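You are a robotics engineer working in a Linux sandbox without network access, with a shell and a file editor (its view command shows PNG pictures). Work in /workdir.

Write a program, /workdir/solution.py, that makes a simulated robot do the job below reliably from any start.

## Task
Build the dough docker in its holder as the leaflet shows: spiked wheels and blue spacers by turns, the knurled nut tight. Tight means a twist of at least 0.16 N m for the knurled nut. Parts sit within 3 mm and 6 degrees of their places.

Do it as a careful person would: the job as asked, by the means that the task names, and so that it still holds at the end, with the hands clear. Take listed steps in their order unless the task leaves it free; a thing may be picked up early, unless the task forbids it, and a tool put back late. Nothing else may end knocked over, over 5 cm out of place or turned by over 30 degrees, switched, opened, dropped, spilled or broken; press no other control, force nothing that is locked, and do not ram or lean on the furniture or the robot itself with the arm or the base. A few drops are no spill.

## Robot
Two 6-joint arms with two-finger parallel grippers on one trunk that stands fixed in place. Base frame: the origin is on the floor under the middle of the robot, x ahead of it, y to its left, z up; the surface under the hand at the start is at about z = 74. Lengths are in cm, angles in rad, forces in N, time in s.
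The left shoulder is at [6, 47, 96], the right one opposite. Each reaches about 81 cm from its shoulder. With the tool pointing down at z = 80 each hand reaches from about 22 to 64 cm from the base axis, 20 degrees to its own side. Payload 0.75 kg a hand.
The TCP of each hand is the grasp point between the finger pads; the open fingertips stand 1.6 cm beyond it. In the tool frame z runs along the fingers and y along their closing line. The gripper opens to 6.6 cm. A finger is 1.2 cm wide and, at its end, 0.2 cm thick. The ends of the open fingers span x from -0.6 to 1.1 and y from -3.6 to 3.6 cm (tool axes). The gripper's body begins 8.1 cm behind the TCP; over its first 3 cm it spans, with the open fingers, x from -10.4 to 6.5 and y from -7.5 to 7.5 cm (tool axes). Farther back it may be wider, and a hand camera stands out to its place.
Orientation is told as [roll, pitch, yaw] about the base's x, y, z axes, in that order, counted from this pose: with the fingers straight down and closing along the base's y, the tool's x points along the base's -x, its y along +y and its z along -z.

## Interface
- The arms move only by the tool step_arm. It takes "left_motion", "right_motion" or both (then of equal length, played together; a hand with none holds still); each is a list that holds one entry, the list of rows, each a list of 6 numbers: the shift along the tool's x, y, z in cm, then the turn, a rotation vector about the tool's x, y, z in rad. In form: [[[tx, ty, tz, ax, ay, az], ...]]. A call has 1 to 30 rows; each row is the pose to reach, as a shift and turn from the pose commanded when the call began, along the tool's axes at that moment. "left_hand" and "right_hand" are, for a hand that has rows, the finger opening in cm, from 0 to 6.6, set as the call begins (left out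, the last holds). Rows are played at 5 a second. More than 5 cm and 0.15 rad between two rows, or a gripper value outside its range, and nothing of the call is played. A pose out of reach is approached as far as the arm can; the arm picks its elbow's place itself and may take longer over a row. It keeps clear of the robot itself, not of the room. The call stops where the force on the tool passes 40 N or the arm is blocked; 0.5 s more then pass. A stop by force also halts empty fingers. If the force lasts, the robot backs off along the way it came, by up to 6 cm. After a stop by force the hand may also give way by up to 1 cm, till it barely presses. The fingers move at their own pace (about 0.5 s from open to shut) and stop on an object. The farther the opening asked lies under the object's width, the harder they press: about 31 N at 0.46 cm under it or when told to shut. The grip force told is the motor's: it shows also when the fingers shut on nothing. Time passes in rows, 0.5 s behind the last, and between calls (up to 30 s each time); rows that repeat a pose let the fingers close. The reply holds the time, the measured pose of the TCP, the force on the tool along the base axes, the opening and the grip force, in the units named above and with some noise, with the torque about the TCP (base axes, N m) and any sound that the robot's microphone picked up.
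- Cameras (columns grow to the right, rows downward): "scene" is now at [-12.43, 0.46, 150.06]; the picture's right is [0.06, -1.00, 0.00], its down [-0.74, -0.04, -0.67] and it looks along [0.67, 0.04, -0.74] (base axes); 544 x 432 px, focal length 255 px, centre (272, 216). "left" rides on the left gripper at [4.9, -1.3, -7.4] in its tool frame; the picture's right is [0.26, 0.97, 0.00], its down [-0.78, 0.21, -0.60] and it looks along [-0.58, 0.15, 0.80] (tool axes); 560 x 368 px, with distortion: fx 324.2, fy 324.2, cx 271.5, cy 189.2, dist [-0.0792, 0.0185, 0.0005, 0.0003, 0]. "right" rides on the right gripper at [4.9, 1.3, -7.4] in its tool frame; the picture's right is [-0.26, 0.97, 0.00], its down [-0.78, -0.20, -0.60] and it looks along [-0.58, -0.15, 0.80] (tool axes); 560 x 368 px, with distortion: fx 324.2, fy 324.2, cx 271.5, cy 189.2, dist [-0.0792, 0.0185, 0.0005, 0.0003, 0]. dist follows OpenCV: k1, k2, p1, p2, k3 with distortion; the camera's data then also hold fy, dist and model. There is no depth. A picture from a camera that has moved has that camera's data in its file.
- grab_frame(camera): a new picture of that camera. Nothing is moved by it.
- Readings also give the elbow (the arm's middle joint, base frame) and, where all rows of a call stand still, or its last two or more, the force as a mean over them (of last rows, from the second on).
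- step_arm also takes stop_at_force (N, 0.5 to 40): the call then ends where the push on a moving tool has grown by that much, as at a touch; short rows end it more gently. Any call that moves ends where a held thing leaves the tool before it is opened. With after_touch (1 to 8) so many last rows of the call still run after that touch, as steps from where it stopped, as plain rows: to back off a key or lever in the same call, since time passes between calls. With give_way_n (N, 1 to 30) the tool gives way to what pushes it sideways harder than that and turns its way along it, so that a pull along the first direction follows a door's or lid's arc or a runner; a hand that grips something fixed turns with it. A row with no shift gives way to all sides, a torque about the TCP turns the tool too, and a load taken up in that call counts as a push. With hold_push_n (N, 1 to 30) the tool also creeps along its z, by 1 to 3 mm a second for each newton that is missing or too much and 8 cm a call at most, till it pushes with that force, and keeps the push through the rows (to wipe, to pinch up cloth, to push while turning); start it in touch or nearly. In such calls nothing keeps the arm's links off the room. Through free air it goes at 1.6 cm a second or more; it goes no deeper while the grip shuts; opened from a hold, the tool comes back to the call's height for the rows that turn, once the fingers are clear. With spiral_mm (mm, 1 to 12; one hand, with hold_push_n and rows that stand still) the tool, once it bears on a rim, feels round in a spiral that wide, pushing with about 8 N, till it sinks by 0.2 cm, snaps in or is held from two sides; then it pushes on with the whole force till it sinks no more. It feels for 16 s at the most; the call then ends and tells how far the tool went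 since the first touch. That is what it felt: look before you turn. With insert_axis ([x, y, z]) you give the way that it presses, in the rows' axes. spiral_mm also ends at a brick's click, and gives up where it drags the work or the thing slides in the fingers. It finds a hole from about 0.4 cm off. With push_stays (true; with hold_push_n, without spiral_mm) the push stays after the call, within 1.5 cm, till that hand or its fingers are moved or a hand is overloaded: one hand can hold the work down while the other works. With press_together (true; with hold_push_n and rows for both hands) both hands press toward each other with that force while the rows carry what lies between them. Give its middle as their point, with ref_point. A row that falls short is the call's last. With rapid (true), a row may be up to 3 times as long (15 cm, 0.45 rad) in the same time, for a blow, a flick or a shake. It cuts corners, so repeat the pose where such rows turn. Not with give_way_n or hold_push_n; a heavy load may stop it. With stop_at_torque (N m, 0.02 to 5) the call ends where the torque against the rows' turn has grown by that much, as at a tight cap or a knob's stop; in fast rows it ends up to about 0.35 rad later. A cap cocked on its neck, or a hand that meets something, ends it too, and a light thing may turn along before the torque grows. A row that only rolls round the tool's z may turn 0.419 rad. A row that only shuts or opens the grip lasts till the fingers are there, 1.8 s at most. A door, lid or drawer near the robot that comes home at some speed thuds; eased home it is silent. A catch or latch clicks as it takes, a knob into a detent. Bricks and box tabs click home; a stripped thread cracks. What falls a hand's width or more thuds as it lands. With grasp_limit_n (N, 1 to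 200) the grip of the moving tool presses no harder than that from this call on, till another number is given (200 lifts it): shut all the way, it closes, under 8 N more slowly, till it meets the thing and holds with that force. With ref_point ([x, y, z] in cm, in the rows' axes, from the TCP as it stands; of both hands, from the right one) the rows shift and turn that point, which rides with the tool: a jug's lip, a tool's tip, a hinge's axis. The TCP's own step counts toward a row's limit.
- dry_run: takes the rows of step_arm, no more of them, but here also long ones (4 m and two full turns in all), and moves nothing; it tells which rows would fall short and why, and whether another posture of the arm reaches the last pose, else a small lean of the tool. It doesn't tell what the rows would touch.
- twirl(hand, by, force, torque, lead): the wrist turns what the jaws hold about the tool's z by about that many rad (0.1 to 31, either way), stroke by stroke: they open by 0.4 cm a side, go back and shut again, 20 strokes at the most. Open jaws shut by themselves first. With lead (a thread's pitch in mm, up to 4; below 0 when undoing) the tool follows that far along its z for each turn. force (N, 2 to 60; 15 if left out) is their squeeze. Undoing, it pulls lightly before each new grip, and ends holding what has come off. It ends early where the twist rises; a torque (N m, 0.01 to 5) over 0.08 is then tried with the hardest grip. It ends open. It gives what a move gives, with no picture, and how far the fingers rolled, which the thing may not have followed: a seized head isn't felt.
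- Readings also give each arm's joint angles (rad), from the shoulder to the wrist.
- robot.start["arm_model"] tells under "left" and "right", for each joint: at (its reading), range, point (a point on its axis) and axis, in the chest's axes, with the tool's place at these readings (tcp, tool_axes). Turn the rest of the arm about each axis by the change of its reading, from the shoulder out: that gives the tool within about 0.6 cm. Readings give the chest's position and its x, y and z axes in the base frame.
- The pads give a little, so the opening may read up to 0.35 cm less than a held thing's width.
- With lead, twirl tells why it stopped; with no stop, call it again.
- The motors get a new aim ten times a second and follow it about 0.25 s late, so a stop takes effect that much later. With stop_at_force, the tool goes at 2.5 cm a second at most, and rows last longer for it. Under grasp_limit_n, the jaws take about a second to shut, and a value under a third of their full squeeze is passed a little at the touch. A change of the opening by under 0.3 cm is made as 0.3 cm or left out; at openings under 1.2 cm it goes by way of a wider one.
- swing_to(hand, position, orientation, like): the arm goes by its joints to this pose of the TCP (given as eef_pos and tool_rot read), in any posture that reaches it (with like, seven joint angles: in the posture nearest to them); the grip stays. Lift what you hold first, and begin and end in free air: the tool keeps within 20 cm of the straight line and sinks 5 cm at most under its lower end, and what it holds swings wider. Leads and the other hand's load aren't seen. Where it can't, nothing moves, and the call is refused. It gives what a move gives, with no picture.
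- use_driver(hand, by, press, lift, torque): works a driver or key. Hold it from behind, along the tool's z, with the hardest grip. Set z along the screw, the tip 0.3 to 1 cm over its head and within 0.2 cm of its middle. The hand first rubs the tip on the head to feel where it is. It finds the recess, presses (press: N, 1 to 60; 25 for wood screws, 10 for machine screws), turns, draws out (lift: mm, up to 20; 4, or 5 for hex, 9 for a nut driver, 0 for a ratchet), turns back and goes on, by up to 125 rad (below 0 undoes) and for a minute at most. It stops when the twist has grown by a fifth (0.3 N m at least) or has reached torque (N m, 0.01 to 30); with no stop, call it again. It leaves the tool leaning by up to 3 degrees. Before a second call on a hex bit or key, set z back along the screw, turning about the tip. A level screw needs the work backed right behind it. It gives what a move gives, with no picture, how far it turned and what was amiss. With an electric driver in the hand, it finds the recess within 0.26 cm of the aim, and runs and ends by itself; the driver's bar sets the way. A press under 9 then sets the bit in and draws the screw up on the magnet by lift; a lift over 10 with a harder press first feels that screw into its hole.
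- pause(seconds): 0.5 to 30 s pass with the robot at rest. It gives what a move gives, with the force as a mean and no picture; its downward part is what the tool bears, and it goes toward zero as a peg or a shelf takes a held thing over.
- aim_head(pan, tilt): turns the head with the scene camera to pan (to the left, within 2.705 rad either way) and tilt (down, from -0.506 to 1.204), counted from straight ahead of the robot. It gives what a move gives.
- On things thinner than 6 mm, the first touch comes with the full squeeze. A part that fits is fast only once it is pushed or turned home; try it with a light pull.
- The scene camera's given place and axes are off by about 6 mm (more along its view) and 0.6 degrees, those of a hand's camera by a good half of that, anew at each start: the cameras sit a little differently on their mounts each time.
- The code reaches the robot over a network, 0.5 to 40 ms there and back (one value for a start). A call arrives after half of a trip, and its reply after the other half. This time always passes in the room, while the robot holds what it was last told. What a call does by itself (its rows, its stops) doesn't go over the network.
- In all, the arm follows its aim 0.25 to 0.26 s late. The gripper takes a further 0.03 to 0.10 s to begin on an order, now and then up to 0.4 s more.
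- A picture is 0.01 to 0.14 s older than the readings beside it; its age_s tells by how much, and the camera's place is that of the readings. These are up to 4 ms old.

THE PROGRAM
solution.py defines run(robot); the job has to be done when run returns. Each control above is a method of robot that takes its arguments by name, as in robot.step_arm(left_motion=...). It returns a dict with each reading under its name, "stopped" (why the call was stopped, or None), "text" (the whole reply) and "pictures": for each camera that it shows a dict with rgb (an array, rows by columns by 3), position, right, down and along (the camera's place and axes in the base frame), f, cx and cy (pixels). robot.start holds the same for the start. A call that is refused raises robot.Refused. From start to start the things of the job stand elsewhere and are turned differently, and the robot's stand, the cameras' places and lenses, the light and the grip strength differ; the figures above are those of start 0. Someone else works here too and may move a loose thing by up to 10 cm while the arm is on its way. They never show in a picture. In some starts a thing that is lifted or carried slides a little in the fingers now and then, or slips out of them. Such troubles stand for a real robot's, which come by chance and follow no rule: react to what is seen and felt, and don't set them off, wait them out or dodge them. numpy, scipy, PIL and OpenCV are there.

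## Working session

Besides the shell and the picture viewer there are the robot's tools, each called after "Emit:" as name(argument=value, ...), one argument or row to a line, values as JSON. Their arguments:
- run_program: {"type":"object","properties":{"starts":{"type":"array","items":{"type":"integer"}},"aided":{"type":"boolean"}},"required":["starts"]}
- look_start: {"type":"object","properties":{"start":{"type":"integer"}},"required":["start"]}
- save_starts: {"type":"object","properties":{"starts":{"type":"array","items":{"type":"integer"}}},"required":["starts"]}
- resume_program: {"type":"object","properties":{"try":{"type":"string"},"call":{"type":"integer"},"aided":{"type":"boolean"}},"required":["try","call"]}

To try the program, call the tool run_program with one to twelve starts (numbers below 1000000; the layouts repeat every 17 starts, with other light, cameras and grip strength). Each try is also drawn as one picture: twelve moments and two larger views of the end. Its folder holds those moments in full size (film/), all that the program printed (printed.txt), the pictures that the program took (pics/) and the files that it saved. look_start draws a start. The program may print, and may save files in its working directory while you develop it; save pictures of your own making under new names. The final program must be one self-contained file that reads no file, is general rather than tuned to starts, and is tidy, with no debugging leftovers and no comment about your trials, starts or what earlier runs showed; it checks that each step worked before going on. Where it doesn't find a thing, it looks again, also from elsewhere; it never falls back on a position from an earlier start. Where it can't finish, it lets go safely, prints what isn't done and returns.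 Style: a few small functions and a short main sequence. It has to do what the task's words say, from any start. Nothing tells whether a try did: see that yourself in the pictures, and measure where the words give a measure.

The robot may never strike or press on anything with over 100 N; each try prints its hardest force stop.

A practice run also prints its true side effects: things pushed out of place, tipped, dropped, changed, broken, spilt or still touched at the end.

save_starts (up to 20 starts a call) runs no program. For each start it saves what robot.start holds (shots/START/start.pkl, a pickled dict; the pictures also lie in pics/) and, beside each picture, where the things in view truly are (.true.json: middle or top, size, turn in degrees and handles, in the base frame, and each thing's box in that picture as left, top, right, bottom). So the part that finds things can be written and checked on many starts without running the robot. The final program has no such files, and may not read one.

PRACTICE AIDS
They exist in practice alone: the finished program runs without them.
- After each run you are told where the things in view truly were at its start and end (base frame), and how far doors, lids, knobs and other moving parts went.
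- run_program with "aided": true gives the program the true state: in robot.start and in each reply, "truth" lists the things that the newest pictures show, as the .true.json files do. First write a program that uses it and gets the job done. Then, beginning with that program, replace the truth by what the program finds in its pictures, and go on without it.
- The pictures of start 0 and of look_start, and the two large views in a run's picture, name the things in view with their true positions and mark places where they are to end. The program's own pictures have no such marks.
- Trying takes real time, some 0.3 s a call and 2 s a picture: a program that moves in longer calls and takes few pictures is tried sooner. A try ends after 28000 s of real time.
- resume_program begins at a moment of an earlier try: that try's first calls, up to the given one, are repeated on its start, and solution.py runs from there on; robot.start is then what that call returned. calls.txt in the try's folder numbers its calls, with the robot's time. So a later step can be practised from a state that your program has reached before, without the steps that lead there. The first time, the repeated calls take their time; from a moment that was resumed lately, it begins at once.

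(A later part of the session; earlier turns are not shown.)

```bash
cd /workdir && sed '/^Traceback/,$d' runs/030_start6/printed.txt | cut -c1-230; echo; sed '/^Traceback/,$d' runs/030_start10/printed.txt | cut -c1-230
```

```text
[10 9s]   locate_holder [60.09 -7.07] -99.8 true ([59.5, -5.9, 79.4], -100.0, 0)
[12 13s]   learn_from_holder True {4: 0.87}
[14 20s]   learn_from_holder True {4: 0.98}
[16 22s]   learn_from_holder True {4: 0.94}
[16 22s]   calibrate left [59.4  -5.37] -99.7 true ([59.5, -5.9, 79.4], -100.0, 0)
[19 34s]   learn_from_holder True {4: 0.94}
[21 37s]   learn_from_holder True {4: 1.0}
[24 48s]   learn_from_holder True {4: 0.94}
[24 48s]   calibrate right [59.41 -5.46] -99.7 true ([59.5, -5.9, 79.4], -100.0, 0)
[24 48s]   search True {'wheel': 5, 'spacer': 4, 'nut': 1, 'frame': 1}
[24 48s] == mark find the things
[24 48s]   plan_pull [-20.   4.   0.] [('spacer', array([47.68, -1.24])), ('spacer', array([48.13, -8.88])), ('spacer', array([41.05,  3.42]))]
[26 56s]   measure right lean 0.32 spacer [48.01 -8.97 73.88] moved 0.1 true ([48.2, -9.3, 74.5], -115.0, 0)
[29 60s]   land 0.05 [ 0.02 -0.1   0.05] [-3.8, -4.3, 1.4]
[30 62s]   shut_on 2.0 1.88 33.4
[34 69s]   land -0.14 [-0.02  0.08 -0.14] [-0.7, -1.0, 0.5]
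[36 72s]   put_down [ 50.99 -22.92]
[36 72s]   plan_pull [-20.   4.   0.] [('spacer', array([47.68, -1.24])), ('spacer', array([41.05,  3.42]))]
[39 83s]   measure left lean -0.29 spacer [41.15  3.4  73.8 ] moved 0.1 true ([41.3, 3.1, 74.5], 60.0, 0)
[42 88s]   land -0.01 [ 0.06  0.01 -0.01] [-3.4, 4.1, 3.6]
[43 90s]   shut_on 2.0 1.8 33.1
[47 97s]   land 0.03 [-0.18  0.06  0.03] [-1.8, 1.9, 2.1]
[49 100s]   put_down [32.81 13.04]
[49 100s]   plan_pull [-20.   4.   0.] [('spacer', array([47.  , -0.75]))]
[52 111s]   measure right lean -0.28 spacer [47.74 -1.25 73.88] moved 0.9 true ([47.8, -1.7, 74.5], -17.0, 0)
[55 115s]   land 0.08 [-0.11  0.13  0.08] [-5.2, -5.7, 4.7]
[56 116s]   shut_on 2.0 1.78 32.8
[60 124s]   land -0.12 [-0.09  0.05 -0.12] [-0.7, -1.2, 1.7]
[62 127s]   put_down [32.92 -4.94]
[62 127s]   plan_pull [-20.   4.   0.] []
[62 127s] pull [-6.67  1.33  0.  ] [59.41 -5.46] -99.7 true ([59.5, -5.9, 79.4], -100.0, 0)
[68 140s]   land 0.09 [0.05 0.02 0.09] [-4.5, 4.7, 3.1]
[69 142s]   shut_on 3.6 3.52 33.5
[75 154s]   learn_from_holder True {4: 0.94}
[75 154s]   calibrate left [54.85 -3.77] -77.3 true ([55.0, -4.1, 79.4], -77.0, 0)
[75 154s]   pull [54.85 -3.77] -77.3 true ([55.0, -4.1, 79.4], -77.0, 0)
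[75 154s]   plan_pull [-12.   4.   0.] []
[75 154s] pull [-6.  2.  0.] [54.85 -3.77] -77.3 true ([55.0, -4.1, 79.4], -77.0, 0)
[81 170s]   land 0.18 [0.28 0.04 0.18] [-3.6, 3.6, 1.7]
[82 172s]   shut_on 3.6 3.48 32.8
[88 183s]   learn_from_holder True {4: 0.99}
[88 183s]   calibrate left [50.   -1.03] -61.3 true ([50.1, -1.3, 79.4], -62.0, 0)
[88 183s]   pull [50.   -1.03] -61.3 true ([50.1, -1.3, 79.4], -62.0, 0)
[88 183s]   plan_pull [-6.  0.  0.] []
[88 183s] pull [-6.  0.  0.] [50.   -1.03] -61.3 true ([50.1, -1.3, 79.4], -62.0, 0)
[93 200s]   land -0.01 [ 0.02 -0.03 -0.01] [-2.5, 2.1, 0.8]
[94 202s]   shut_on 3.6 3.58 33.3
[100 213s]   learn_from_holder True {4: 0.95}
[100 213s]   calibrate left [45.54  0.37] -45.7 true ([45.7, 0.1, 79.4], -46.0, 0)
[100 213s]   pull [45.54  0.37] -45.7 true ([45.7, 0.1, 79.4], -46.0, 0)
[100 213s] SETBACK found no way to grip the next thing @ attempt>set_frame>pick
[102 219s]   locate_holder [46.15 -0.85] -45.8 true ([45.7, 0.1, 79.4], -46.0, 0)
[104 226s]   learn_from_holder True {4: 1.0}
[104 226s]   calibrate right [45.56  0.39] -45.6 true ([45.7, 0.1, 79.4], -46.0, 0)
[104 226s]   search True {'wheel': 5, 'spacer': 4, 'frame': 1, 'nut': 1}
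[106 231s]   measure right lean -0.02 frame [ 60.22 -33.29  74.01] moved 1.8 true ([60.1, -34.6, 75.3], -102.0, 88)
[109 236s]   land -0.23 [-0.15 -0.12 -0.23] [-4.5, -1.4, 0.5]
[110 238s]   shut_on 2.6 2.42 32.4
[116 249s]   find_tip [ 41.01   9.17 102.73] off [-0.05  0.21 -0.57] score 0.88
[120 255s]   land -0.47 [ 0.04  0.07 -0.47] [2.4, -2.7, 1.7]
[121 256s]   shut_on 1.0 0.92 32.7
[123 259s]   hand_over 0.12 [32.38  6.69 94.59] ([32.7, 6.6, 94.4], -167.0, 2)
[130 278s]   sight_frame {4: 0.84, 8: 0.68} foot [-0.44  0.12  3.09] guess [ 0.08 -0.03  2.69] rot [1.96 1.33 4.79] ([47.5, -0.2, 85.2], -41.0, 2)
[133 281s]   sight_frame {4: 0.87, 8: 0.8} foot [-0.04 -0.18  2.41] guess [ 0.08 -0.2   2.37] rot [ 0.86 -0.17  2.57] ([47.3, -0.8, 84.7], -43.0, 1)
[137 286s]     sink 0.26 [0.06 0.02 0.26] [0.7, -2.0, 19.2] ([47.4, -0.8, 84.7], -45.0, 1)
[138 287s]     sink 0.17 [ 0.08 -0.01  0.17] [0.0, -1.2, 20.1] ([47.4, -0.8, 84.7], -44.0, 0)
[139 289s]   !! step_arm None ["left hand out of reach, approached as far as the arm can: row 1 (row 1: the arm can't take that pose from this posture; short by 0.0 cm and 0.07 rad)"]
[141 290s]   sight_frame {4: 0.9, 8: 0.75} foot [-0.93  0.46  1.36] guess [-0.  0.  0.] rot [ 2.29  2.7  -1.83] ([46.5, -0.5, 83.9], -47.0, 5)
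[141 290s] SETBACK the frame does not sit in the holder @ attempt>set_frame>insert
[144 300s]   locate_holder [44.08  1.33] -46.1 true ([45.7, 0.1, 79.4], -46.0, 0)
[146 304s]   learn_from_holder True {12: 0.86}
[146 304s]   calibrate left [45.67  0.43] -45.7 true ([45.7, 0.1, 79.4], -46.0, 0)
[146 304s]   search True {'wheel': 5, 'spacer': 4, 'nut': 1}
[146 304s] SETBACK the frame is not to be seen @ attempt>set_frame

[6 6s]   locate_holder [47.29 -9.57] 71.3 true ([47.6, -9.7, 79.4], 71.0, 0)
[8 13s]   learn_from_holder True {4: 0.79}
[10 16s]   learn_from_holder True {4: 1.0}
[13 27s]   learn_from_holder True {4: 0.98}
[13 27s]   calibrate left [ 46.47 -10.68] 70.7 true ([47.6, -9.7, 79.4], 71.0, 0)
[16 37s]   learn_from_holder True {4: 0.93}
[19 46s]   learn_from_holder True {4: 1.0}
[21 50s]   learn_from_holder True {4: 1.0}
[21 50s]   calibrate right [47.78 -9.51] 71.8 true ([47.6, -9.7, 79.4], 71.0, 0)
[21 50s]   search True {'frame': 1, 'wheel': 5, 'spacer': 4, 'nut': 1}
[21 50s] == mark find the things
[21 50s]   plan_pull [-16.   8.   0.] [('spacer', array([ 28.4, -10. ])), ('spacer', array([34.43, -9.38]))]
[23 57s]   measure right lean 0.02 spacer [34.17 -9.34 73.96] moved 0.3 true ([34.1, -9.5, 74.5], -86.0, 0)
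[26 62s]   land 0.08 [-0.11 -0.18  0.08] [-3.9, -4.1, 6.8]
[27 63s]   shut_on 2.0 1.89 30.0
[30 69s]   land 0.15 [ 0.06 -0.09  0.15] [-1.8, -1.9, 1.1]
[32 72s]   put_down [ 30.06 -23.09]
[32 72s]   plan_pull [-12.   8.   0.] [('spacer', array([28.08, -9.97]))]
[34 78s]   measure right lean -0.0 spacer [28.07 -9.84 73.94] moved 0.1 true ([28.0, -10.1, 74.5], -92.0, 0)
[37 82s]   land 0.08 [ 0.09 -0.03  0.08] [1.0, -0.8, 5.5]
[38 84s]   shut_on 2.0 1.89 29.9
[42 90s]   !! step_arm None ["right hand out of reach, approached as far as the arm can: row 2 (row 2: the arm would meet the robot's body; short by 0.4 cm and 0.0 rad)"]
[42 90s]   land 0.39 [0.08 0.12 0.39] [0.5, -1.1, 0.2]
[44 94s]   put_down [ 24.09 -13.87]
[44 94s]   plan_pull [-12.   8.   0.] []
[44 94s] pull [-6.  4.  0.] [47.78 -9.51] 71.8 true ([47.6, -9.7, 79.4], 71.0, 0)
[50 105s]   land 0.14 [ 0.07 -0.05  0.14] [-1.6, -2.8, 8.4]
[51 106s]   shut_on 3.6 3.59 29.7
[57 115s]   learn_from_holder True {4: 1.0}
[57 115s]   calibrate right [44.9 -8.3] 56.2 true ([44.6, -8.5, 79.4], 56.0, 0)
[57 115s]   pull [44.9 -8.3] 56.2 true ([44.6, -8.5, 79.4], 56.0, 0)
[57 115s]   plan_pull [-4.  6.  0.] []
[57 115s] pull [-4.  6.  0.] [44.9 -8.3] 56.2 true ([44.6, -8.5, 79.4], 56.0, 0)
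[62 130s]   land 0.05 [-0.08  0.04  0.05] [0.2, 0.0, 3.3]
[63 132s]   shut_on 3.6 3.59 30.2
[64 135s]   !! step_arm stopped in row 13 (right hand): the force on the tool passed its limit at 40 N (the readings are from after the stop); the commanded pose is now the measured one []
[69 142s]   learn_from_holder False {4: 0.56}
[71 145s]   learn_from_holder True {4: 1.0}
[71 145s]   calibrate right [45.04 -7.82] 55.7 true ([44.6, -8.0, 79.4], 55.0, 0)
[71 145s]   pull [45.04 -7.82] 55.7 true ([44.6, -8.0, 79.4], 55.0, 0)
[71 145s]   plan_pull [-6.  4.  0.] []
[71 145s] pull [-6.  4.  0.] [45.04 -7.82] 55.7 true ([44.6, -8.0, 79.4], 55.0, 0)
[77 158s]   land 0.23 [0.12 0.03 0.23] [-4.2, -3.7, 12.7]
[78 159s]   shut_on 3.6 3.52 30.0
[84 169s]   learn_from_holder True {4: 1.0}
[84 169s]   calibrate right [41.75 -6.07] 39.0 true ([41.3, -6.4, 79.4], 38.0, 0)
[84 169s]   pull [41.75 -6.07] 39.0 true ([41.3, -6.4, 79.4], 38.0, 0)
[86 176s]   measure right lean -0.02 frame [ 40.69 -37.26  74.11] moved 0.4 true ([40.6, -38.4, 75.3], -90.0, 88)
[89 182s]   land 0.11 [-0.    0.13  0.11] [1.0, 0.3, 0.6]
[90 183s]   shut_on 2.6 2.46 30.4
[97 198s]   find_tip [ 33.44   8.72 102.22] off [ 0.12 -0.46 -0.68] score 0.83
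[102 204s]   land -0.09 [ 0.13  0.03 -0.09] [0.2, -0.4, 0.9]
[103 206s]   shut_on 1.0 0.9 29.6
[105 209s]   hand_over 0.52 [28.9  16.57 94.19] ([29.3, 16.2, 93.4], 120.0, 3)
[105 209s] SETBACK no free way for the right arm @ attempt>set_frame>insert>travel>park>travel>route
[109 221s]   locate_holder [41.09 -6.2 ] 38.5 true ([41.3, -6.4, 79.4], 38.0, 0)
[111 226s]   learn_from_holder True {4: 0.94}
[111 226s]   calibrate right [41.44 -5.91] 39.2 true ([41.3, -6.4, 79.4], 38.0, 0)
[111 226s]   search True {'wheel': 5, 'spacer': 4, 'nut': 1}
[116 242s] SETBACK the frame is not to be seen at the socket @ attempt>set_frame>insert>sight_frame
[119 252s]   locate_holder [41.09 -6.2 ] 38.4 true ([41.3, -6.4, 79.4], 38.0, 0)
[121 259s]   learn_from_holder False {4: 1.0}
[123 265s]   learn_from_holder True {4: 0.85}
[123 265s]   calibrate right [41.56 -5.97] 39.1 true ([41.3, -6.4, 79.4], 38.0, 0)
[123 265s]   search True {'wheel': 5, 'spacer': 4, 'nut': 1}
[129 280s] SETBACK the frame is not to be seen at the socket @ attempt>set_frame>insert>sight_frame
```

```bash
cd /workdir && ls && wc -l src/*.py && ls runs | tail -20 && cat dev/harness.py
```

```text
dev
pics
runs
shots
solution.py
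src
src_old
start0
tools
v
   86 src/a_geo.py
   88 src/b_models.py
  128 src/c_view.py
  196 src/d_arm.py
   69 src/e_maps.py
  283 src/f_bench.py
   94 src/g_survey.py
  113 src/h_pick.py
   94 src/i_holder.py
   43 src/j_tip.py
  113 src/k_frame.py
   67 src/l_thread.py
   75 src/m_nut.py
   54 src/n_main.py
 1503 total
013_start5
013_start7
013_start8
014_start7
015_start7
016_start7
017_start7
018_start7
019_start7
020_start7
021_start7
022_start7
023_start7
024_start7
025_start7
026_start7
027_start7
028_start7
030_start10
030_start6

# ================================================================ development harness
import pickle, io, base64, time, traceback, zlib, sys
np.set_printoptions(precision=2,suppress=True,linewidth=170)
LOG=[]; DEV=dict(n=0,truth=[],clock=0,bench=None)
class Proxy:
    def __init__(s,robot): s.robot=robot; s.start=robot.start; s.Refused=robot.Refused; DEV['truth']=robot.start.get('truth',[])
    def __getattr__(s,name):
        f=getattr(s.robot,name)
        def call(**k):
            r=f(**k); DEV['n']+=1; DEV['clock']=r.get('clock',DEV['clock']); DEV['reply']=r; DEV['truth']=r.get('truth',DEV['truth'])
            for p in r.get('pictures',{}).values(): p['n']=DEV['n']; p['cam']=k.get('camera')
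            LOG.append(('call',DEV['n'],name,k,{a:b for a,b in r.items() if a!='pictures'}))
            if r.get('stopped') or 'out of reach' in r['text'] or 'sound' in r['text'].lower(): say('  !!',name,r.get('stopped'),[l[:160] for l in r['text'].split('\n') if 'reach' in l or 'sound' in l.lower()])
            return r
        return call
def say(*a): print(f"[{DEV['n']} {DEV['clock']:.0f}s]",*a)
def true(name,near=None):
    T=[t for t in DEV['truth'] if name in t['name']]
    if near is not None: T.sort(key=lambda t:norm(np.array(t['centre'][:2])-np.array(near)[:2]))
    return T
def brief(t): return t['name'].split()[-1],t['centre'],t['yaw'],t['tilt']
_fit=View.fit
def fit_logged(s,solids,guess,spread,*a,**k):
    f=_fit(s,solids,guess,spread,*a,**k)
    LOG.append(('fit',s.picture.get('n'),s.picture.get('cam'),s.pose.copy(),zlib.compress(s.hidden.tobytes()),[tuple(x) for x in solids],guess,f.pose,f.support,next(n for n in (sys._getframe(k).f_code.co_name for k in (1,2,3,4)) if n not in ('seek','<listcomp>'))))
    return f
View.fit=fit_logged
_look=Arm.look
def look_logged(s):
    v=_look(s); LOG.append(('look',v.picture['n'],s.side,s.joints.copy(),s.opening,v.pose.copy(),s.pose,{k:x for k,x in v.picture.items() if k!='rgb'},DEV['truth'])); return v
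Arm.look=look_logged
def _shared(): return dict(HOLDER=HOLDER,WHEEL=WHEEL,SPACER=SPACER,NUT=NUT,F0=LYING_FRAMES[0],F1=LYING_FRAMES[1],FRAME=FRAME)
def freeze(o):
    if isinstance(o,Proxy): return ('@','robot')
    for k,v in _shared().items():
        if o is v: return ('@',k)
    if isinstance(o,tuple) and hasattr(o,'_fields'): return ('@nt',type(o).__name__,[freeze(x) for x in o])
    if isinstance(o,Arm): return ('@',o.side)
    if isinstance(o,Thing): return ('@nt','Thing',[freeze(o.kind),o.pose])
    if isinstance(o,list): return [freeze(x) for x in o]
    return o
def thaw(o,env):
    if isinstance(o,tuple) and len(o) and isinstance(o[0],str) and o[0]=='@': return env[o[1]]
    if isinstance(o,tuple) and len(o) and isinstance(o[0],str) and o[0]=='@nt': return globals()[o[1]](*[thaw(x,env) for x in o[2]])
    if isinstance(o,list): return [thaw(x,env) for x in o]
    return o
def mark(b,label,**extra):
    fz=lambda d:{k:freeze(v) for k,v in d.items() if k!='reply'}
    open(f"cp_{DEV['n']}.bin",'wb').write(zlib.compress(pickle.dumps((DEV['n'],fz(b.__dict__),fz(b.left.__dict__),fz(b.right.__dict__),fz(extra)))))
    say('== mark',label)
def restore(robot,blob):
    n,B,L,R,extra=pickle.loads(zlib.decompress(blob)); DEV['n']=n
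    b=Bench.__new__(Bench); env=dict(_shared(),robot=robot,left=Arm.__new__(Arm),right=Arm.__new__(Arm))
    for o,d in ((b,B),(env['left'],L),(env['right'],R)): o.__dict__.update({k:thaw(v,env) for k,v in d.items()})
    b.left.errors=b.state[:12]; b.right.errors=b.state[12:24]
    if robot is not None and 'left_eef_pos' in robot.start:
        for a in b.arms: a.read(robot.start)
    DEV.update({k:thaw(v,env) for k,v in extra.items()})
    return b
import functools
def trace(name,after=None,before=None,cls=None):
    f=getattr(cls,name) if cls else globals()[name]
    @functools.wraps(f)
    def g(*a,**k):
        if before: say(name,*before(*a,**k))
        r=f(*a,**k)
        if after:
            try: say(' ',name,*after(r,*a,**k))
            except Exception as e: say(' ',name,'trace error',repr(e))
        return r
    setattr(cls,name,g) if cls else globals().__setitem__(name,g)
def tr(name,near=None):
    T=true(name,near)
    if near is not None and len(near)>2: T.sort(key=lambda t:norm(np.array(t['centre'])-near))
    return brief(T[0])[1:] if T else None
def force(arm): return DEV['reply'].get(arm.side+'_contact_force')
def hp(b): return b.holder.pose[:2,3],round(np.degrees(heading(b.holder.pose)),1),'true',tr('holder')
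def sup(k=1):
    best={}
    for e in LOG[::-1]:
        if e[0]=='look': break
        if e[0]=='fit': best[len(e[5])]=max(best.get(len(e[5]),0),round(float(e[8]),2))
    return best
def lean(p): return round(float(np.arccos(-p[2,2])*np.sign(p[2,0])),2)
def traces():
    trace('calibrate',lambda r,b,a,n:(a.side,*hp(b)))
    trace('locate_holder',lambda r,b:hp(b))
    trace('learn_from_holder',lambda r,b,a,v:(r,sup()),cls=Bench)
    trace('search',lambda r,b:(r,dict(Counter(t.kind.name for t in b.things))))
    trace('measure',lambda r,b,a,t:(a.side,'lean',lean(a.pose),r.kind.name,r.pose[:3,3],'moved',round(norm(r.pose[:2,3]-t.pose[:2,3]),1),'true',tr(r.kind.name,r.pose[:2,3])))
    trace('shut_on',lambda r,a,w,**k:(w,a.opening,DEV['reply'][a.side+'_gripper_force']))
    trace('land',lambda r,a,g:(round(r,2),(a.pose-g)[:3,3],force(a)),cls=Arm)
    trace('put_down',lambda r,b,*a:(b.things[-1].pose[:2,3],))
    trace('plan_pull',lambda r,b,t:(r[0],[(x.kind.name,x.pose[:2,3]) for x in r[2]]))
    trace('pull',lambda r,b,w:hp(b),lambda b,w:(w,*hp(b)))
    trace('hand_over',lambda r,b,g:(lean(b.other(g).pose),apply(b.other(g).pose@b.other(g).held.pose,(9.1,0,-8)),tr('frame')))
    trace('find_tip',lambda r,v,g,h:(r[0],'off',r[0]-g,'score',round(float(r[1]),2)))
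    trace('sight_frame',lambda r,b,w,g:(sup(),'foot',apply(inverse(b.seat)@r,(0,0,FOOT))-(0,0,FOOT),'guess',apply(inverse(b.seat)@g,(0,0,FOOT))-(0,0,FOOT),'rot',step_between(b.seat,r)[3:]*57.3,tr('frame')))
    trace('bring_over',lambda r,b,a:(a.side,lean(a.pose),sup(),a.held.pose[:3,3],tr(a.held.kind.name,(a.pose@a.held.pose)[:3,3]),tr('frame')))
    trace('tops_stack',lambda r,b,v,k,h:(r,round(float(np.mean(sample(v.colour,v.project(apply(b.seat,ring(0.8,h)))[None])[0,:,2]>0.4)),2),tr(k.name,apply(b.seat,(0,0,h-.6)))))
    trace('sight_nut',lambda r,b,a,g,h:(sup(),r,tr('nut'),tr('frame')))
    trace('twist_home',lambda r,a,run:(r,run,[e[4][a.side+'_torque'][2] for e in LOG[-26:] if e[0]=='call' and len(e[3].get(a.side+'_motion',[[]])[0])==2]))
    trace('roll',lambda r,a,x,*o,**k:(r,a.twist,a.pose[:3,3],force(a)),cls=Arm)
    _sink=Arm.sink
    def sink(a,g):
        r=_sink(a,g)
        if sys._getframe(1).f_code.co_name!='land': say('    sink',round(r,2),(a.pose-g)[:3,3],force(a),tr('frame') if a.held and a.held.kind is FRAME else '')
        return r
    Arm.sink=sink
    _pr=print
    def pr(*a,**k):
        if a and a[0]=='Setback:':
            e=a[1]; say('SETBACK',e,'@','>'.join(f.name for f in traceback.extract_tb(e.__traceback__) if f.name!='g')); DEV['setbacks']=DEV.get('setbacks',0)+1
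            if DEV['setbacks']>=DEV.get('limit',5): raise KeyError('too many setbacks')
        else: _pr(*a,**k)
    globals()['print']=pr
def steps(b,first=None,last=99):
    for k,(name,step) in list(enumerate(STEPS))[DEV.get('step',0) if first is None else first:last+1]:
        attempt(b,step); mark(b,name,step=k+1)
    clear_hands(b)
def run(robot):
    traces(); robot=Proxy(robot); t=time.time()
    try:
        b=restore(robot,base64.b64decode(CHECKPOINT)) if CHECKPOINT else Bench(robot)
        DEV['bench']=b; experiment(b)
    except Exception: traceback.print_exc(file=sys.stdout)
    say('end; real',round(time.time()-t),'cpu',round(time.process_time()))
    pickle.dump(LOG,open('log.pkl','wb'))
```

```bash
cd /workdir && cat src/a_geo.py src/b_models.py src/c_view.py
```

```text
"""Builds the dough docker in its holder: the frame, wheels and spacers by turns, the nut.

Lengths are in cm, angles in rad, and a pose is a 4 x 4 matrix in the base frame.
"""
from collections import Counter, namedtuple
from contextlib import suppress

import cv2
import numpy as np
from scipy.spatial.transform import Rotation

TABLE = 74.0


class Unfinished(Exception):
    """A step could not be done."""


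# ---------------------------------------------------------------- poses and shapes

def shift(x=0.0, y=0.0, z=0.0):
    pose = np.eye(4)
    pose[:3, 3] = x, y, z
    return pose


def turn(x=0.0, y=0.0, z=0.0):
    pose = np.eye(4)
    pose[:3, :3] = cv2.Rodrigues(np.array([x, y, z], float))[0]
    return pose


def moved(step):
    """The pose of a shift and a rotation vector, given as six numbers."""
    return shift(*step[:3]) @ turn(*step[3:6])


def step_between(start, end):
    """The shift and rotation vector that lead from one pose to another, in the first's axes."""
    pose = inverse(start) @ end
    return np.r_[pose[:3, 3], Rotation.from_matrix(pose[:3, :3]).as_rotvec()]


def apply(pose, points):
    return np.asarray(points, float) @ pose[:3, :3].T + pose[:3, 3]


def lifted(pose, height):
    return shift(z=height) @ pose


def heading(pose):
    return np.arctan2(pose[1, 0], pose[0, 0])


def upright(point, yaw=0.0):
    return shift(*point) @ turn(z=yaw)


def tool(point, yaw, lean=0.0):
    """A tool pose with a level closing line; the fingers lean toward the camera's side, yaw."""
    return upright(point, yaw) @ turn(y=-lean) @ turn(x=np.pi)


def line(start, end, pitch=1.5):
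    """The poses on the straight way from start to end."""
    step = step_between(start, end)
    count = int(max(norm(step[:3]) / pitch, norm(step[3:]) / 0.1)) + 1
    return [start @ moved(step * k / count) for k in range(1, count + 1)]


def ring(radius, z, count=32):
    angles = np.arange(count) * 2 * np.pi / count
    return np.c_[radius * np.cos(angles), radius * np.sin(angles), np.full(count, z)]


def lathed(*profile, count=32):
    """The corners of a round body about z, from (radius, z) pairs."""
    return np.vstack([ring(radius, z, count) for radius, z in profile])


def block(xs, ys, zs):
    return np.array([(x, y, z) for x in xs for y in ys for z in zs], float)


inverse, norm = np.linalg.inv, np.linalg.norm


# ---------------------------------------------------------------- the things

# A solid is convex. Its edge lists the changes of (light, green, blue) of which one is met on
# leaving it, each scaled to 1; against numbers the solids behind that edge, 0 for none.
Solid = namedtuple("Solid", "corners edge against", defaults=(None, (0,)))
# A kind of thing: its solids, its patches of colour from above, the turns in which it is sought,
# its radius and thickness if it is round, and the frame's own pose if it is a lying frame.
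Kind = namedtuple("Kind", "name solids patches turns radius thickness lying", defaults=(0, 0, None))
# Something that stands in a hand's way: a rectangle grown by a radius, up to a height.
Obstacle = namedtuple("Obstacle", "pose half radius top")


class Thing:
    def __init__(self, kind, pose):
        self.kind, self.pose = kind, pose


TO_GREEN, TO_LIGHT, TO_DARK, FROM_BLUE = [(0, 25, 0)], [(5, 0, 0)], [(-5, 0, 0)], [(0, 0, -5)]
TO_ANY = TO_GREEN + TO_LIGHT + TO_DARK
DARK, STEEL, CREAM, BLUE, WOOD = range(5)
ALONG_X = turn(y=np.pi / 2)

SOCKET, RING_TOP, RING_RADIUS = shift(-7.5, 0, 0), 2.6, 1.8
PLATE = block((-12.5, 12.5), (-5, 5), (0.2, 0.95))
HOLDER = Kind("holder", [
    Solid(PLATE, TO_GREEN),
    Solid(apply(SOCKET, ring(RING_RADIUS, RING_TOP)), TO_DARK, (0, 1)),
    Solid(apply(SOCKET, ring(0.845, RING_TOP)), TO_LIGHT, (2,)),
    Solid(block((6, 8.44), (-2.19, 2.19), (1, 10.7)), TO_GREEN),
], {DARK: [PLATE]}, np.radians(range(0, 180, 3)))

# The frame's origin is its threaded tip; z runs up the axle and x along the handle.
FOOT, COLLAR, THREAD, WIRE_X, HANDLE_Z = -16.0, -12.6, -1.4, 5.0, -7.12
SEAT = SOCKET @ shift(z=17.2)


def frame_solids(edge, girth=1.0):
    """The steel rods, which seem thinner where their sides mirror the table, then the handle."""
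    handle = shift(z=HANDLE_Z) @ ALONG_X
    rods = [(np.eye(4), 0.8, FOOT + 0.05, -14.6), (shift(z=-13.62) @ ALONG_X, 0.37, 1, WIRE_X - 0.9),
            (np.eye(4), 1.1, -14.6, COLLAR - 0.08), (shift(WIRE_X), 0.37, -12.7, HANDLE_Z - 0.9),
            (handle, 0.37, WIRE_X + 0.9, 8), (np.eye(4), 0.5, COLLAR, THREAD), (np.eye(4), 0.39, THREAD, -0.05)]
    return ([Solid(apply(pose, lathed((radius * girth, start), (radius * girth, end))), edge)
             for pose, radius, start, end in rods]
            + [Solid(apply(handle, lathed((0.9, 8.03), (1.31, 9.3), (1.31, 18.6), (0.9, 19.2))), [(0, 0, 3)])])


def lying_frame(side):
    """The frame lying on one side or the other, about its middle."""
    lying = shift(-8, -8 * side, 1.48) @ turn(x=side * (np.pi / 2 - 0.025))
    solids = [Solid(apply(lying, solid.corners), TO_GREEN) for solid in frame_solids(None, 0.85)]
    patches = {STEEL: [solid.corners for solid in solids[:-1]], WOOD: [solids[-1].corners]}
    return Kind("frame", solids, patches, np.radians(range(0, 360, 4)), lying=lying)


FRAME, LYING_FRAMES = Kind("frame", frame_solids(TO_ANY), {}, []), [lying_frame(1), lying_frame(-1)]
FRAME_BALLS = np.array([(0, 0, z, 1.2) for z in range(-15, 0, 3)] + [(4.5, 0, -13, 1.2)]
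                       + [(x, 0, HANDLE_Z, 1.7) for x in range(6, 20, 3)])

SPIKES = [apply(shift(z=0.7) @ turn(z=k * np.pi / 6) @ ALONG_X, lathed((0.28, 1.8), (0.135, 2.78), count=8))
          for k in range(12)]
WHEEL = Kind("wheel", [Solid(spike, TO_GREEN + TO_DARK) for spike in SPIKES] + [
    Solid(lathed((1.8, 0.35), (1.8, 1.05)), TO_GREEN + TO_DARK),
    Solid(ring(0.54, 1.4), TO_LIGHT + TO_DARK, (13,)),
], {CREAM: SPIKES + [ring(1.8, 0)]}, np.radians(range(0, 30, 6)), 2.8, 1.4)
SPACER = Kind("spacer", [
    Solid(lathed((1.0, 0), (1.0, 1.0)), FROM_BLUE),
    Solid(ring(0.55, 1.0), TO_LIGHT + TO_DARK, (1,)),
], {BLUE: [ring(1.0, 0)]}, [0.0], 1.0, 1.0)
NUT = Kind("nut", [
    Solid(ring(1.3, 1.5), TO_GREEN + TO_DARK),
    Solid(ring(0.415, 1.5), TO_LIGHT + TO_DARK, (1,)),
], {STEEL: [ring(1.3, 0)]}, [0.0], 1.35, 1.5)
STACK = [WHEEL, SPACER] * 4 + [WHEEL]
ORDER = [FRAME, *STACK, NUT]

TIP = block((-0.2, 0.8), (0, 0.17), (1.65,))
KNUCKLE = np.array([(-1.47, 0.35, -2), (1.6, 0.35, -2), (-1.47, 1.78, -2), (1.5, 1.78, -2)])


def finger_solids(opening):
    """The ends of the two fingers, then the rest of them, in the tool's axes."""
    middle = (TIP.mean(0) + 3 * KNUCKLE) / 4 + (TIP[[0, 2, 1, 3]] - TIP.mean(0)) / 4
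    pieces = [(np.r_[TIP, middle], TO_LIGHT), (np.r_[middle, block((-3.2, 2.6), (0.5, 3.6), (-5.5,))], None)]
    return [Solid((corners + (0, opening / 2, 0)) * (1, side, 1), edge)
            for corners, edge in pieces for side in (1, -1)]


# ---------------------------------------------------------------- pictures

Fit = namedtuple("Fit", "pose support covariance")


def sample(image, pixels):
    pixels = pixels.astype(np.float32)
    return cv2.remap(image, pixels[..., 0], pixels[..., 1], cv2.INTER_LINEAR)


def best_of(fits):
    return max(fits, key=lambda fit: fit.support, default=Fit(None, 0.0, None))


def camera_pose(picture):
    pose = shift(*picture["position"])
    axes = np.c_[picture["right"], picture["down"], picture["along"]]
    pose[:3, :3] = Rotation.from_matrix(axes).as_matrix()
    return pose


class View:
    """A picture, its camera's pose, and the pixels that are hidden by known things."""

    def __init__(self, picture, pose):
        self.picture, self.pose = picture, pose
        self.rgb = cv2.GaussianBlur(picture["rgb"].astype(np.float32), (0, 0), 0.7)
        red, green, blue = cv2.split(np.log(cv2.GaussianBlur(self.rgb, (0, 0), 0.7) + 6))
        self.colour = np.dstack([(red + green + blue) / 3, green - (red + blue) / 2, blue - red])
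        self.hidden = np.ones(red.shape, np.uint8)
        self.hidden[3:-3, 3:-3] = 0

    def project(self, points):
        local = apply(inverse(self.pose), points)
        flat = np.clip(local[..., :2] / np.maximum(local[..., 2:], 0.5), -2, 2)
        k1, k2 = self.picture.get("dist", (0, 0))[:2]
        square = (flat ** 2).sum(-1, keepdims=True)
        flat = flat * (1 + k1 * square + k2 * square ** 2)
        return flat * self.picture["f"] + (self.picture["cx"], self.picture["cy"])

    def outline(self, corners):
        """Points along the outline of a convex body, their pixels and the outward normals."""
        local = apply(inverse(self.pose), corners)
        flat = local[:, :2] / np.maximum(local[:, 2:], 0.5) * self.picture["f"]
        hull = cv2.convexHull(flat.astype(np.float32), returnPoints=False)[:, 0]
        hull = np.r_[hull, hull[0]]
        along = np.r_[0, np.cumsum(norm(np.diff(flat[hull], axis=0), axis=1))]
        stops = np.linspace(0, along[-1], int(np.clip(along[-1] / 3, 12, 250)), endpoint=False)
        points, ahead = (np.array([np.interp(stops + extra, along, column)
                                   for column in corners[hull].T]).T for extra in (0.3, 0.4))
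        pixels = self.project(points)
        tangents = self.project(ahead) - pixels
        return points, pixels, tangents[:, ::-1] * (1, -1) / (norm(tangents, axis=1)[:, None] + 1e-9)

    def hide(self, solids, pose, margin=4):
        for solid in solids:
            pixels = self.outline(apply(pose, solid.corners))[1].astype(np.int32)
            cv2.fillPoly(self.hidden, [pixels], 1)
            cv2.polylines(self.hidden, [pixels], True, 1, 2 * margin + 1)

    def edges(self, solids, pose, span):
        """Seeks each solid's outline within span pixels of where the pose puts it.

        Gives the points sought, the pixels found, the normals, and which were found.
        """
        outlines = [self.outline(apply(pose, solid.corners)) for solid in solids]
        labels = np.zeros_like(self.hidden)
        for number, (_, pixels, _) in enumerate(outlines, 1):
            cv2.fillPoly(labels, [np.round(pixels).astype(np.int32)], number)
        labels[self.hidden > 0] = 255
        offsets = np.arange(-span - 2, span + 2.1, 0.5)
        results = []
        for number, (solid, (points, pixels, normals)) in enumerate(zip(solids, outlines), 1):
            outside, inside = (labels[tuple(np.clip(np.round(pixels + side * normals).astype(int)[:, ::-1],
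                                                    0, np.array(labels.shape) - 1).T)] for side in (2.5, -2))
            keep = np.isin(outside, solid.against) & (inside <= number)
            if solid.edge is None or not keep.any():
                continue
            probes = pixels[keep, None] + offsets[:, None] * normals[keep, None]
            rgb, colour = sample(self.rgb, probes), sample(self.colour, probes)
            slope = norm(rgb[:, 6:-2] - rgb[:, 2:-6], axis=2)
            change = (colour[:, 8:] - colour[:, :-8]) @ np.transpose(solid.edge)
            match = np.clip(change.max(2), 0, 1) * (sample(self.hidden, probes)[:, 4:-4] == 0)
            peak = (slope[:, 1:-1] >= slope[:, :-2]) & (slope[:, 1:-1] > slope[:, 2:])
            score = peak * (match * np.sqrt(slope) * np.exp(-(offsets[4:-4] / span) ** 2))[:, 1:-1]
            rows, best = np.arange(len(score)), score.argmax(1) + 1
            before, at, after = (slope[rows, best + k] for k in (-1, 0, 1))
            found = offsets[best + 4] + np.clip((after - before) / (8 * at - 4 * before - 4 * after + 1e-6), -0.5, 0.5)
            results.append((points[keep], pixels[keep] + found[:, None] * normals[keep], normals[keep],
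                            (match[rows, best] > 0.5) & (score.max(1) > 0)))
        return [np.concatenate(part) for part in zip(*results)]

    def fit(self, solids, guess, spread, spans=(8, 5, 3, 2)):
        """Moves the guessed pose, within about spread, till the solids' outlines lie on edges.

        The support is the share of the visible outline that then has an edge within a pixel.
        A seventh unknown takes up the blur, which puts all edges a little out or in.
        """
        state, stiffness = np.zeros(7), np.diag(1 / np.r_[spread, 0.4] ** 2)
        for span in spans:
            pose = guess @ moved(state)
            found = self.edges(solids, pose, span)
            if not found or found[3].sum() < 10:
                return Fit(guess, 0.0, None)
            points, pixels, normals, good = found
            points = apply(inverse(pose), points)

            def misses(state):
                projected = self.project(apply(guess @ moved(state), points))
                return ((projected - pixels) * normals).sum(1) + state[6]

            for scale in (span / 2, span / 3, span / 4):
                miss = misses(state)
                slopes = np.array([misses(state + 1e-5 * unit) - miss for unit in np.eye(7)]) / 1e-5
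                weighted = slopes * good / (1 + (miss / scale) ** 2) ** 2
                covariance = inverse(weighted @ slopes.T + stiffness)
                state = state - covariance @ (weighted @ miss + stiffness @ state)
        return Fit(guess @ moved(state), np.mean(good & (abs(misses(state)) < 1)), covariance[:6, :6])

    def seek(self, solids, guess, spread, reach, spans=(12, 8, 5, 3, 2)):
        """As fit, but unless that is plainly right, also from starts up to reach across the picture."""
        fits, steps = [self.fit(solids, guess, spread, spans)], np.linspace(-reach, reach, 5)
        if fits[0].support < 0.8:
            starts = block(steps, steps, [0]) @ self.pose[:3, :3].T
            fits += [self.fit(solids, shift(*start) @ guess, spread, spans) for start in starts]
        return best_of(fits)
```

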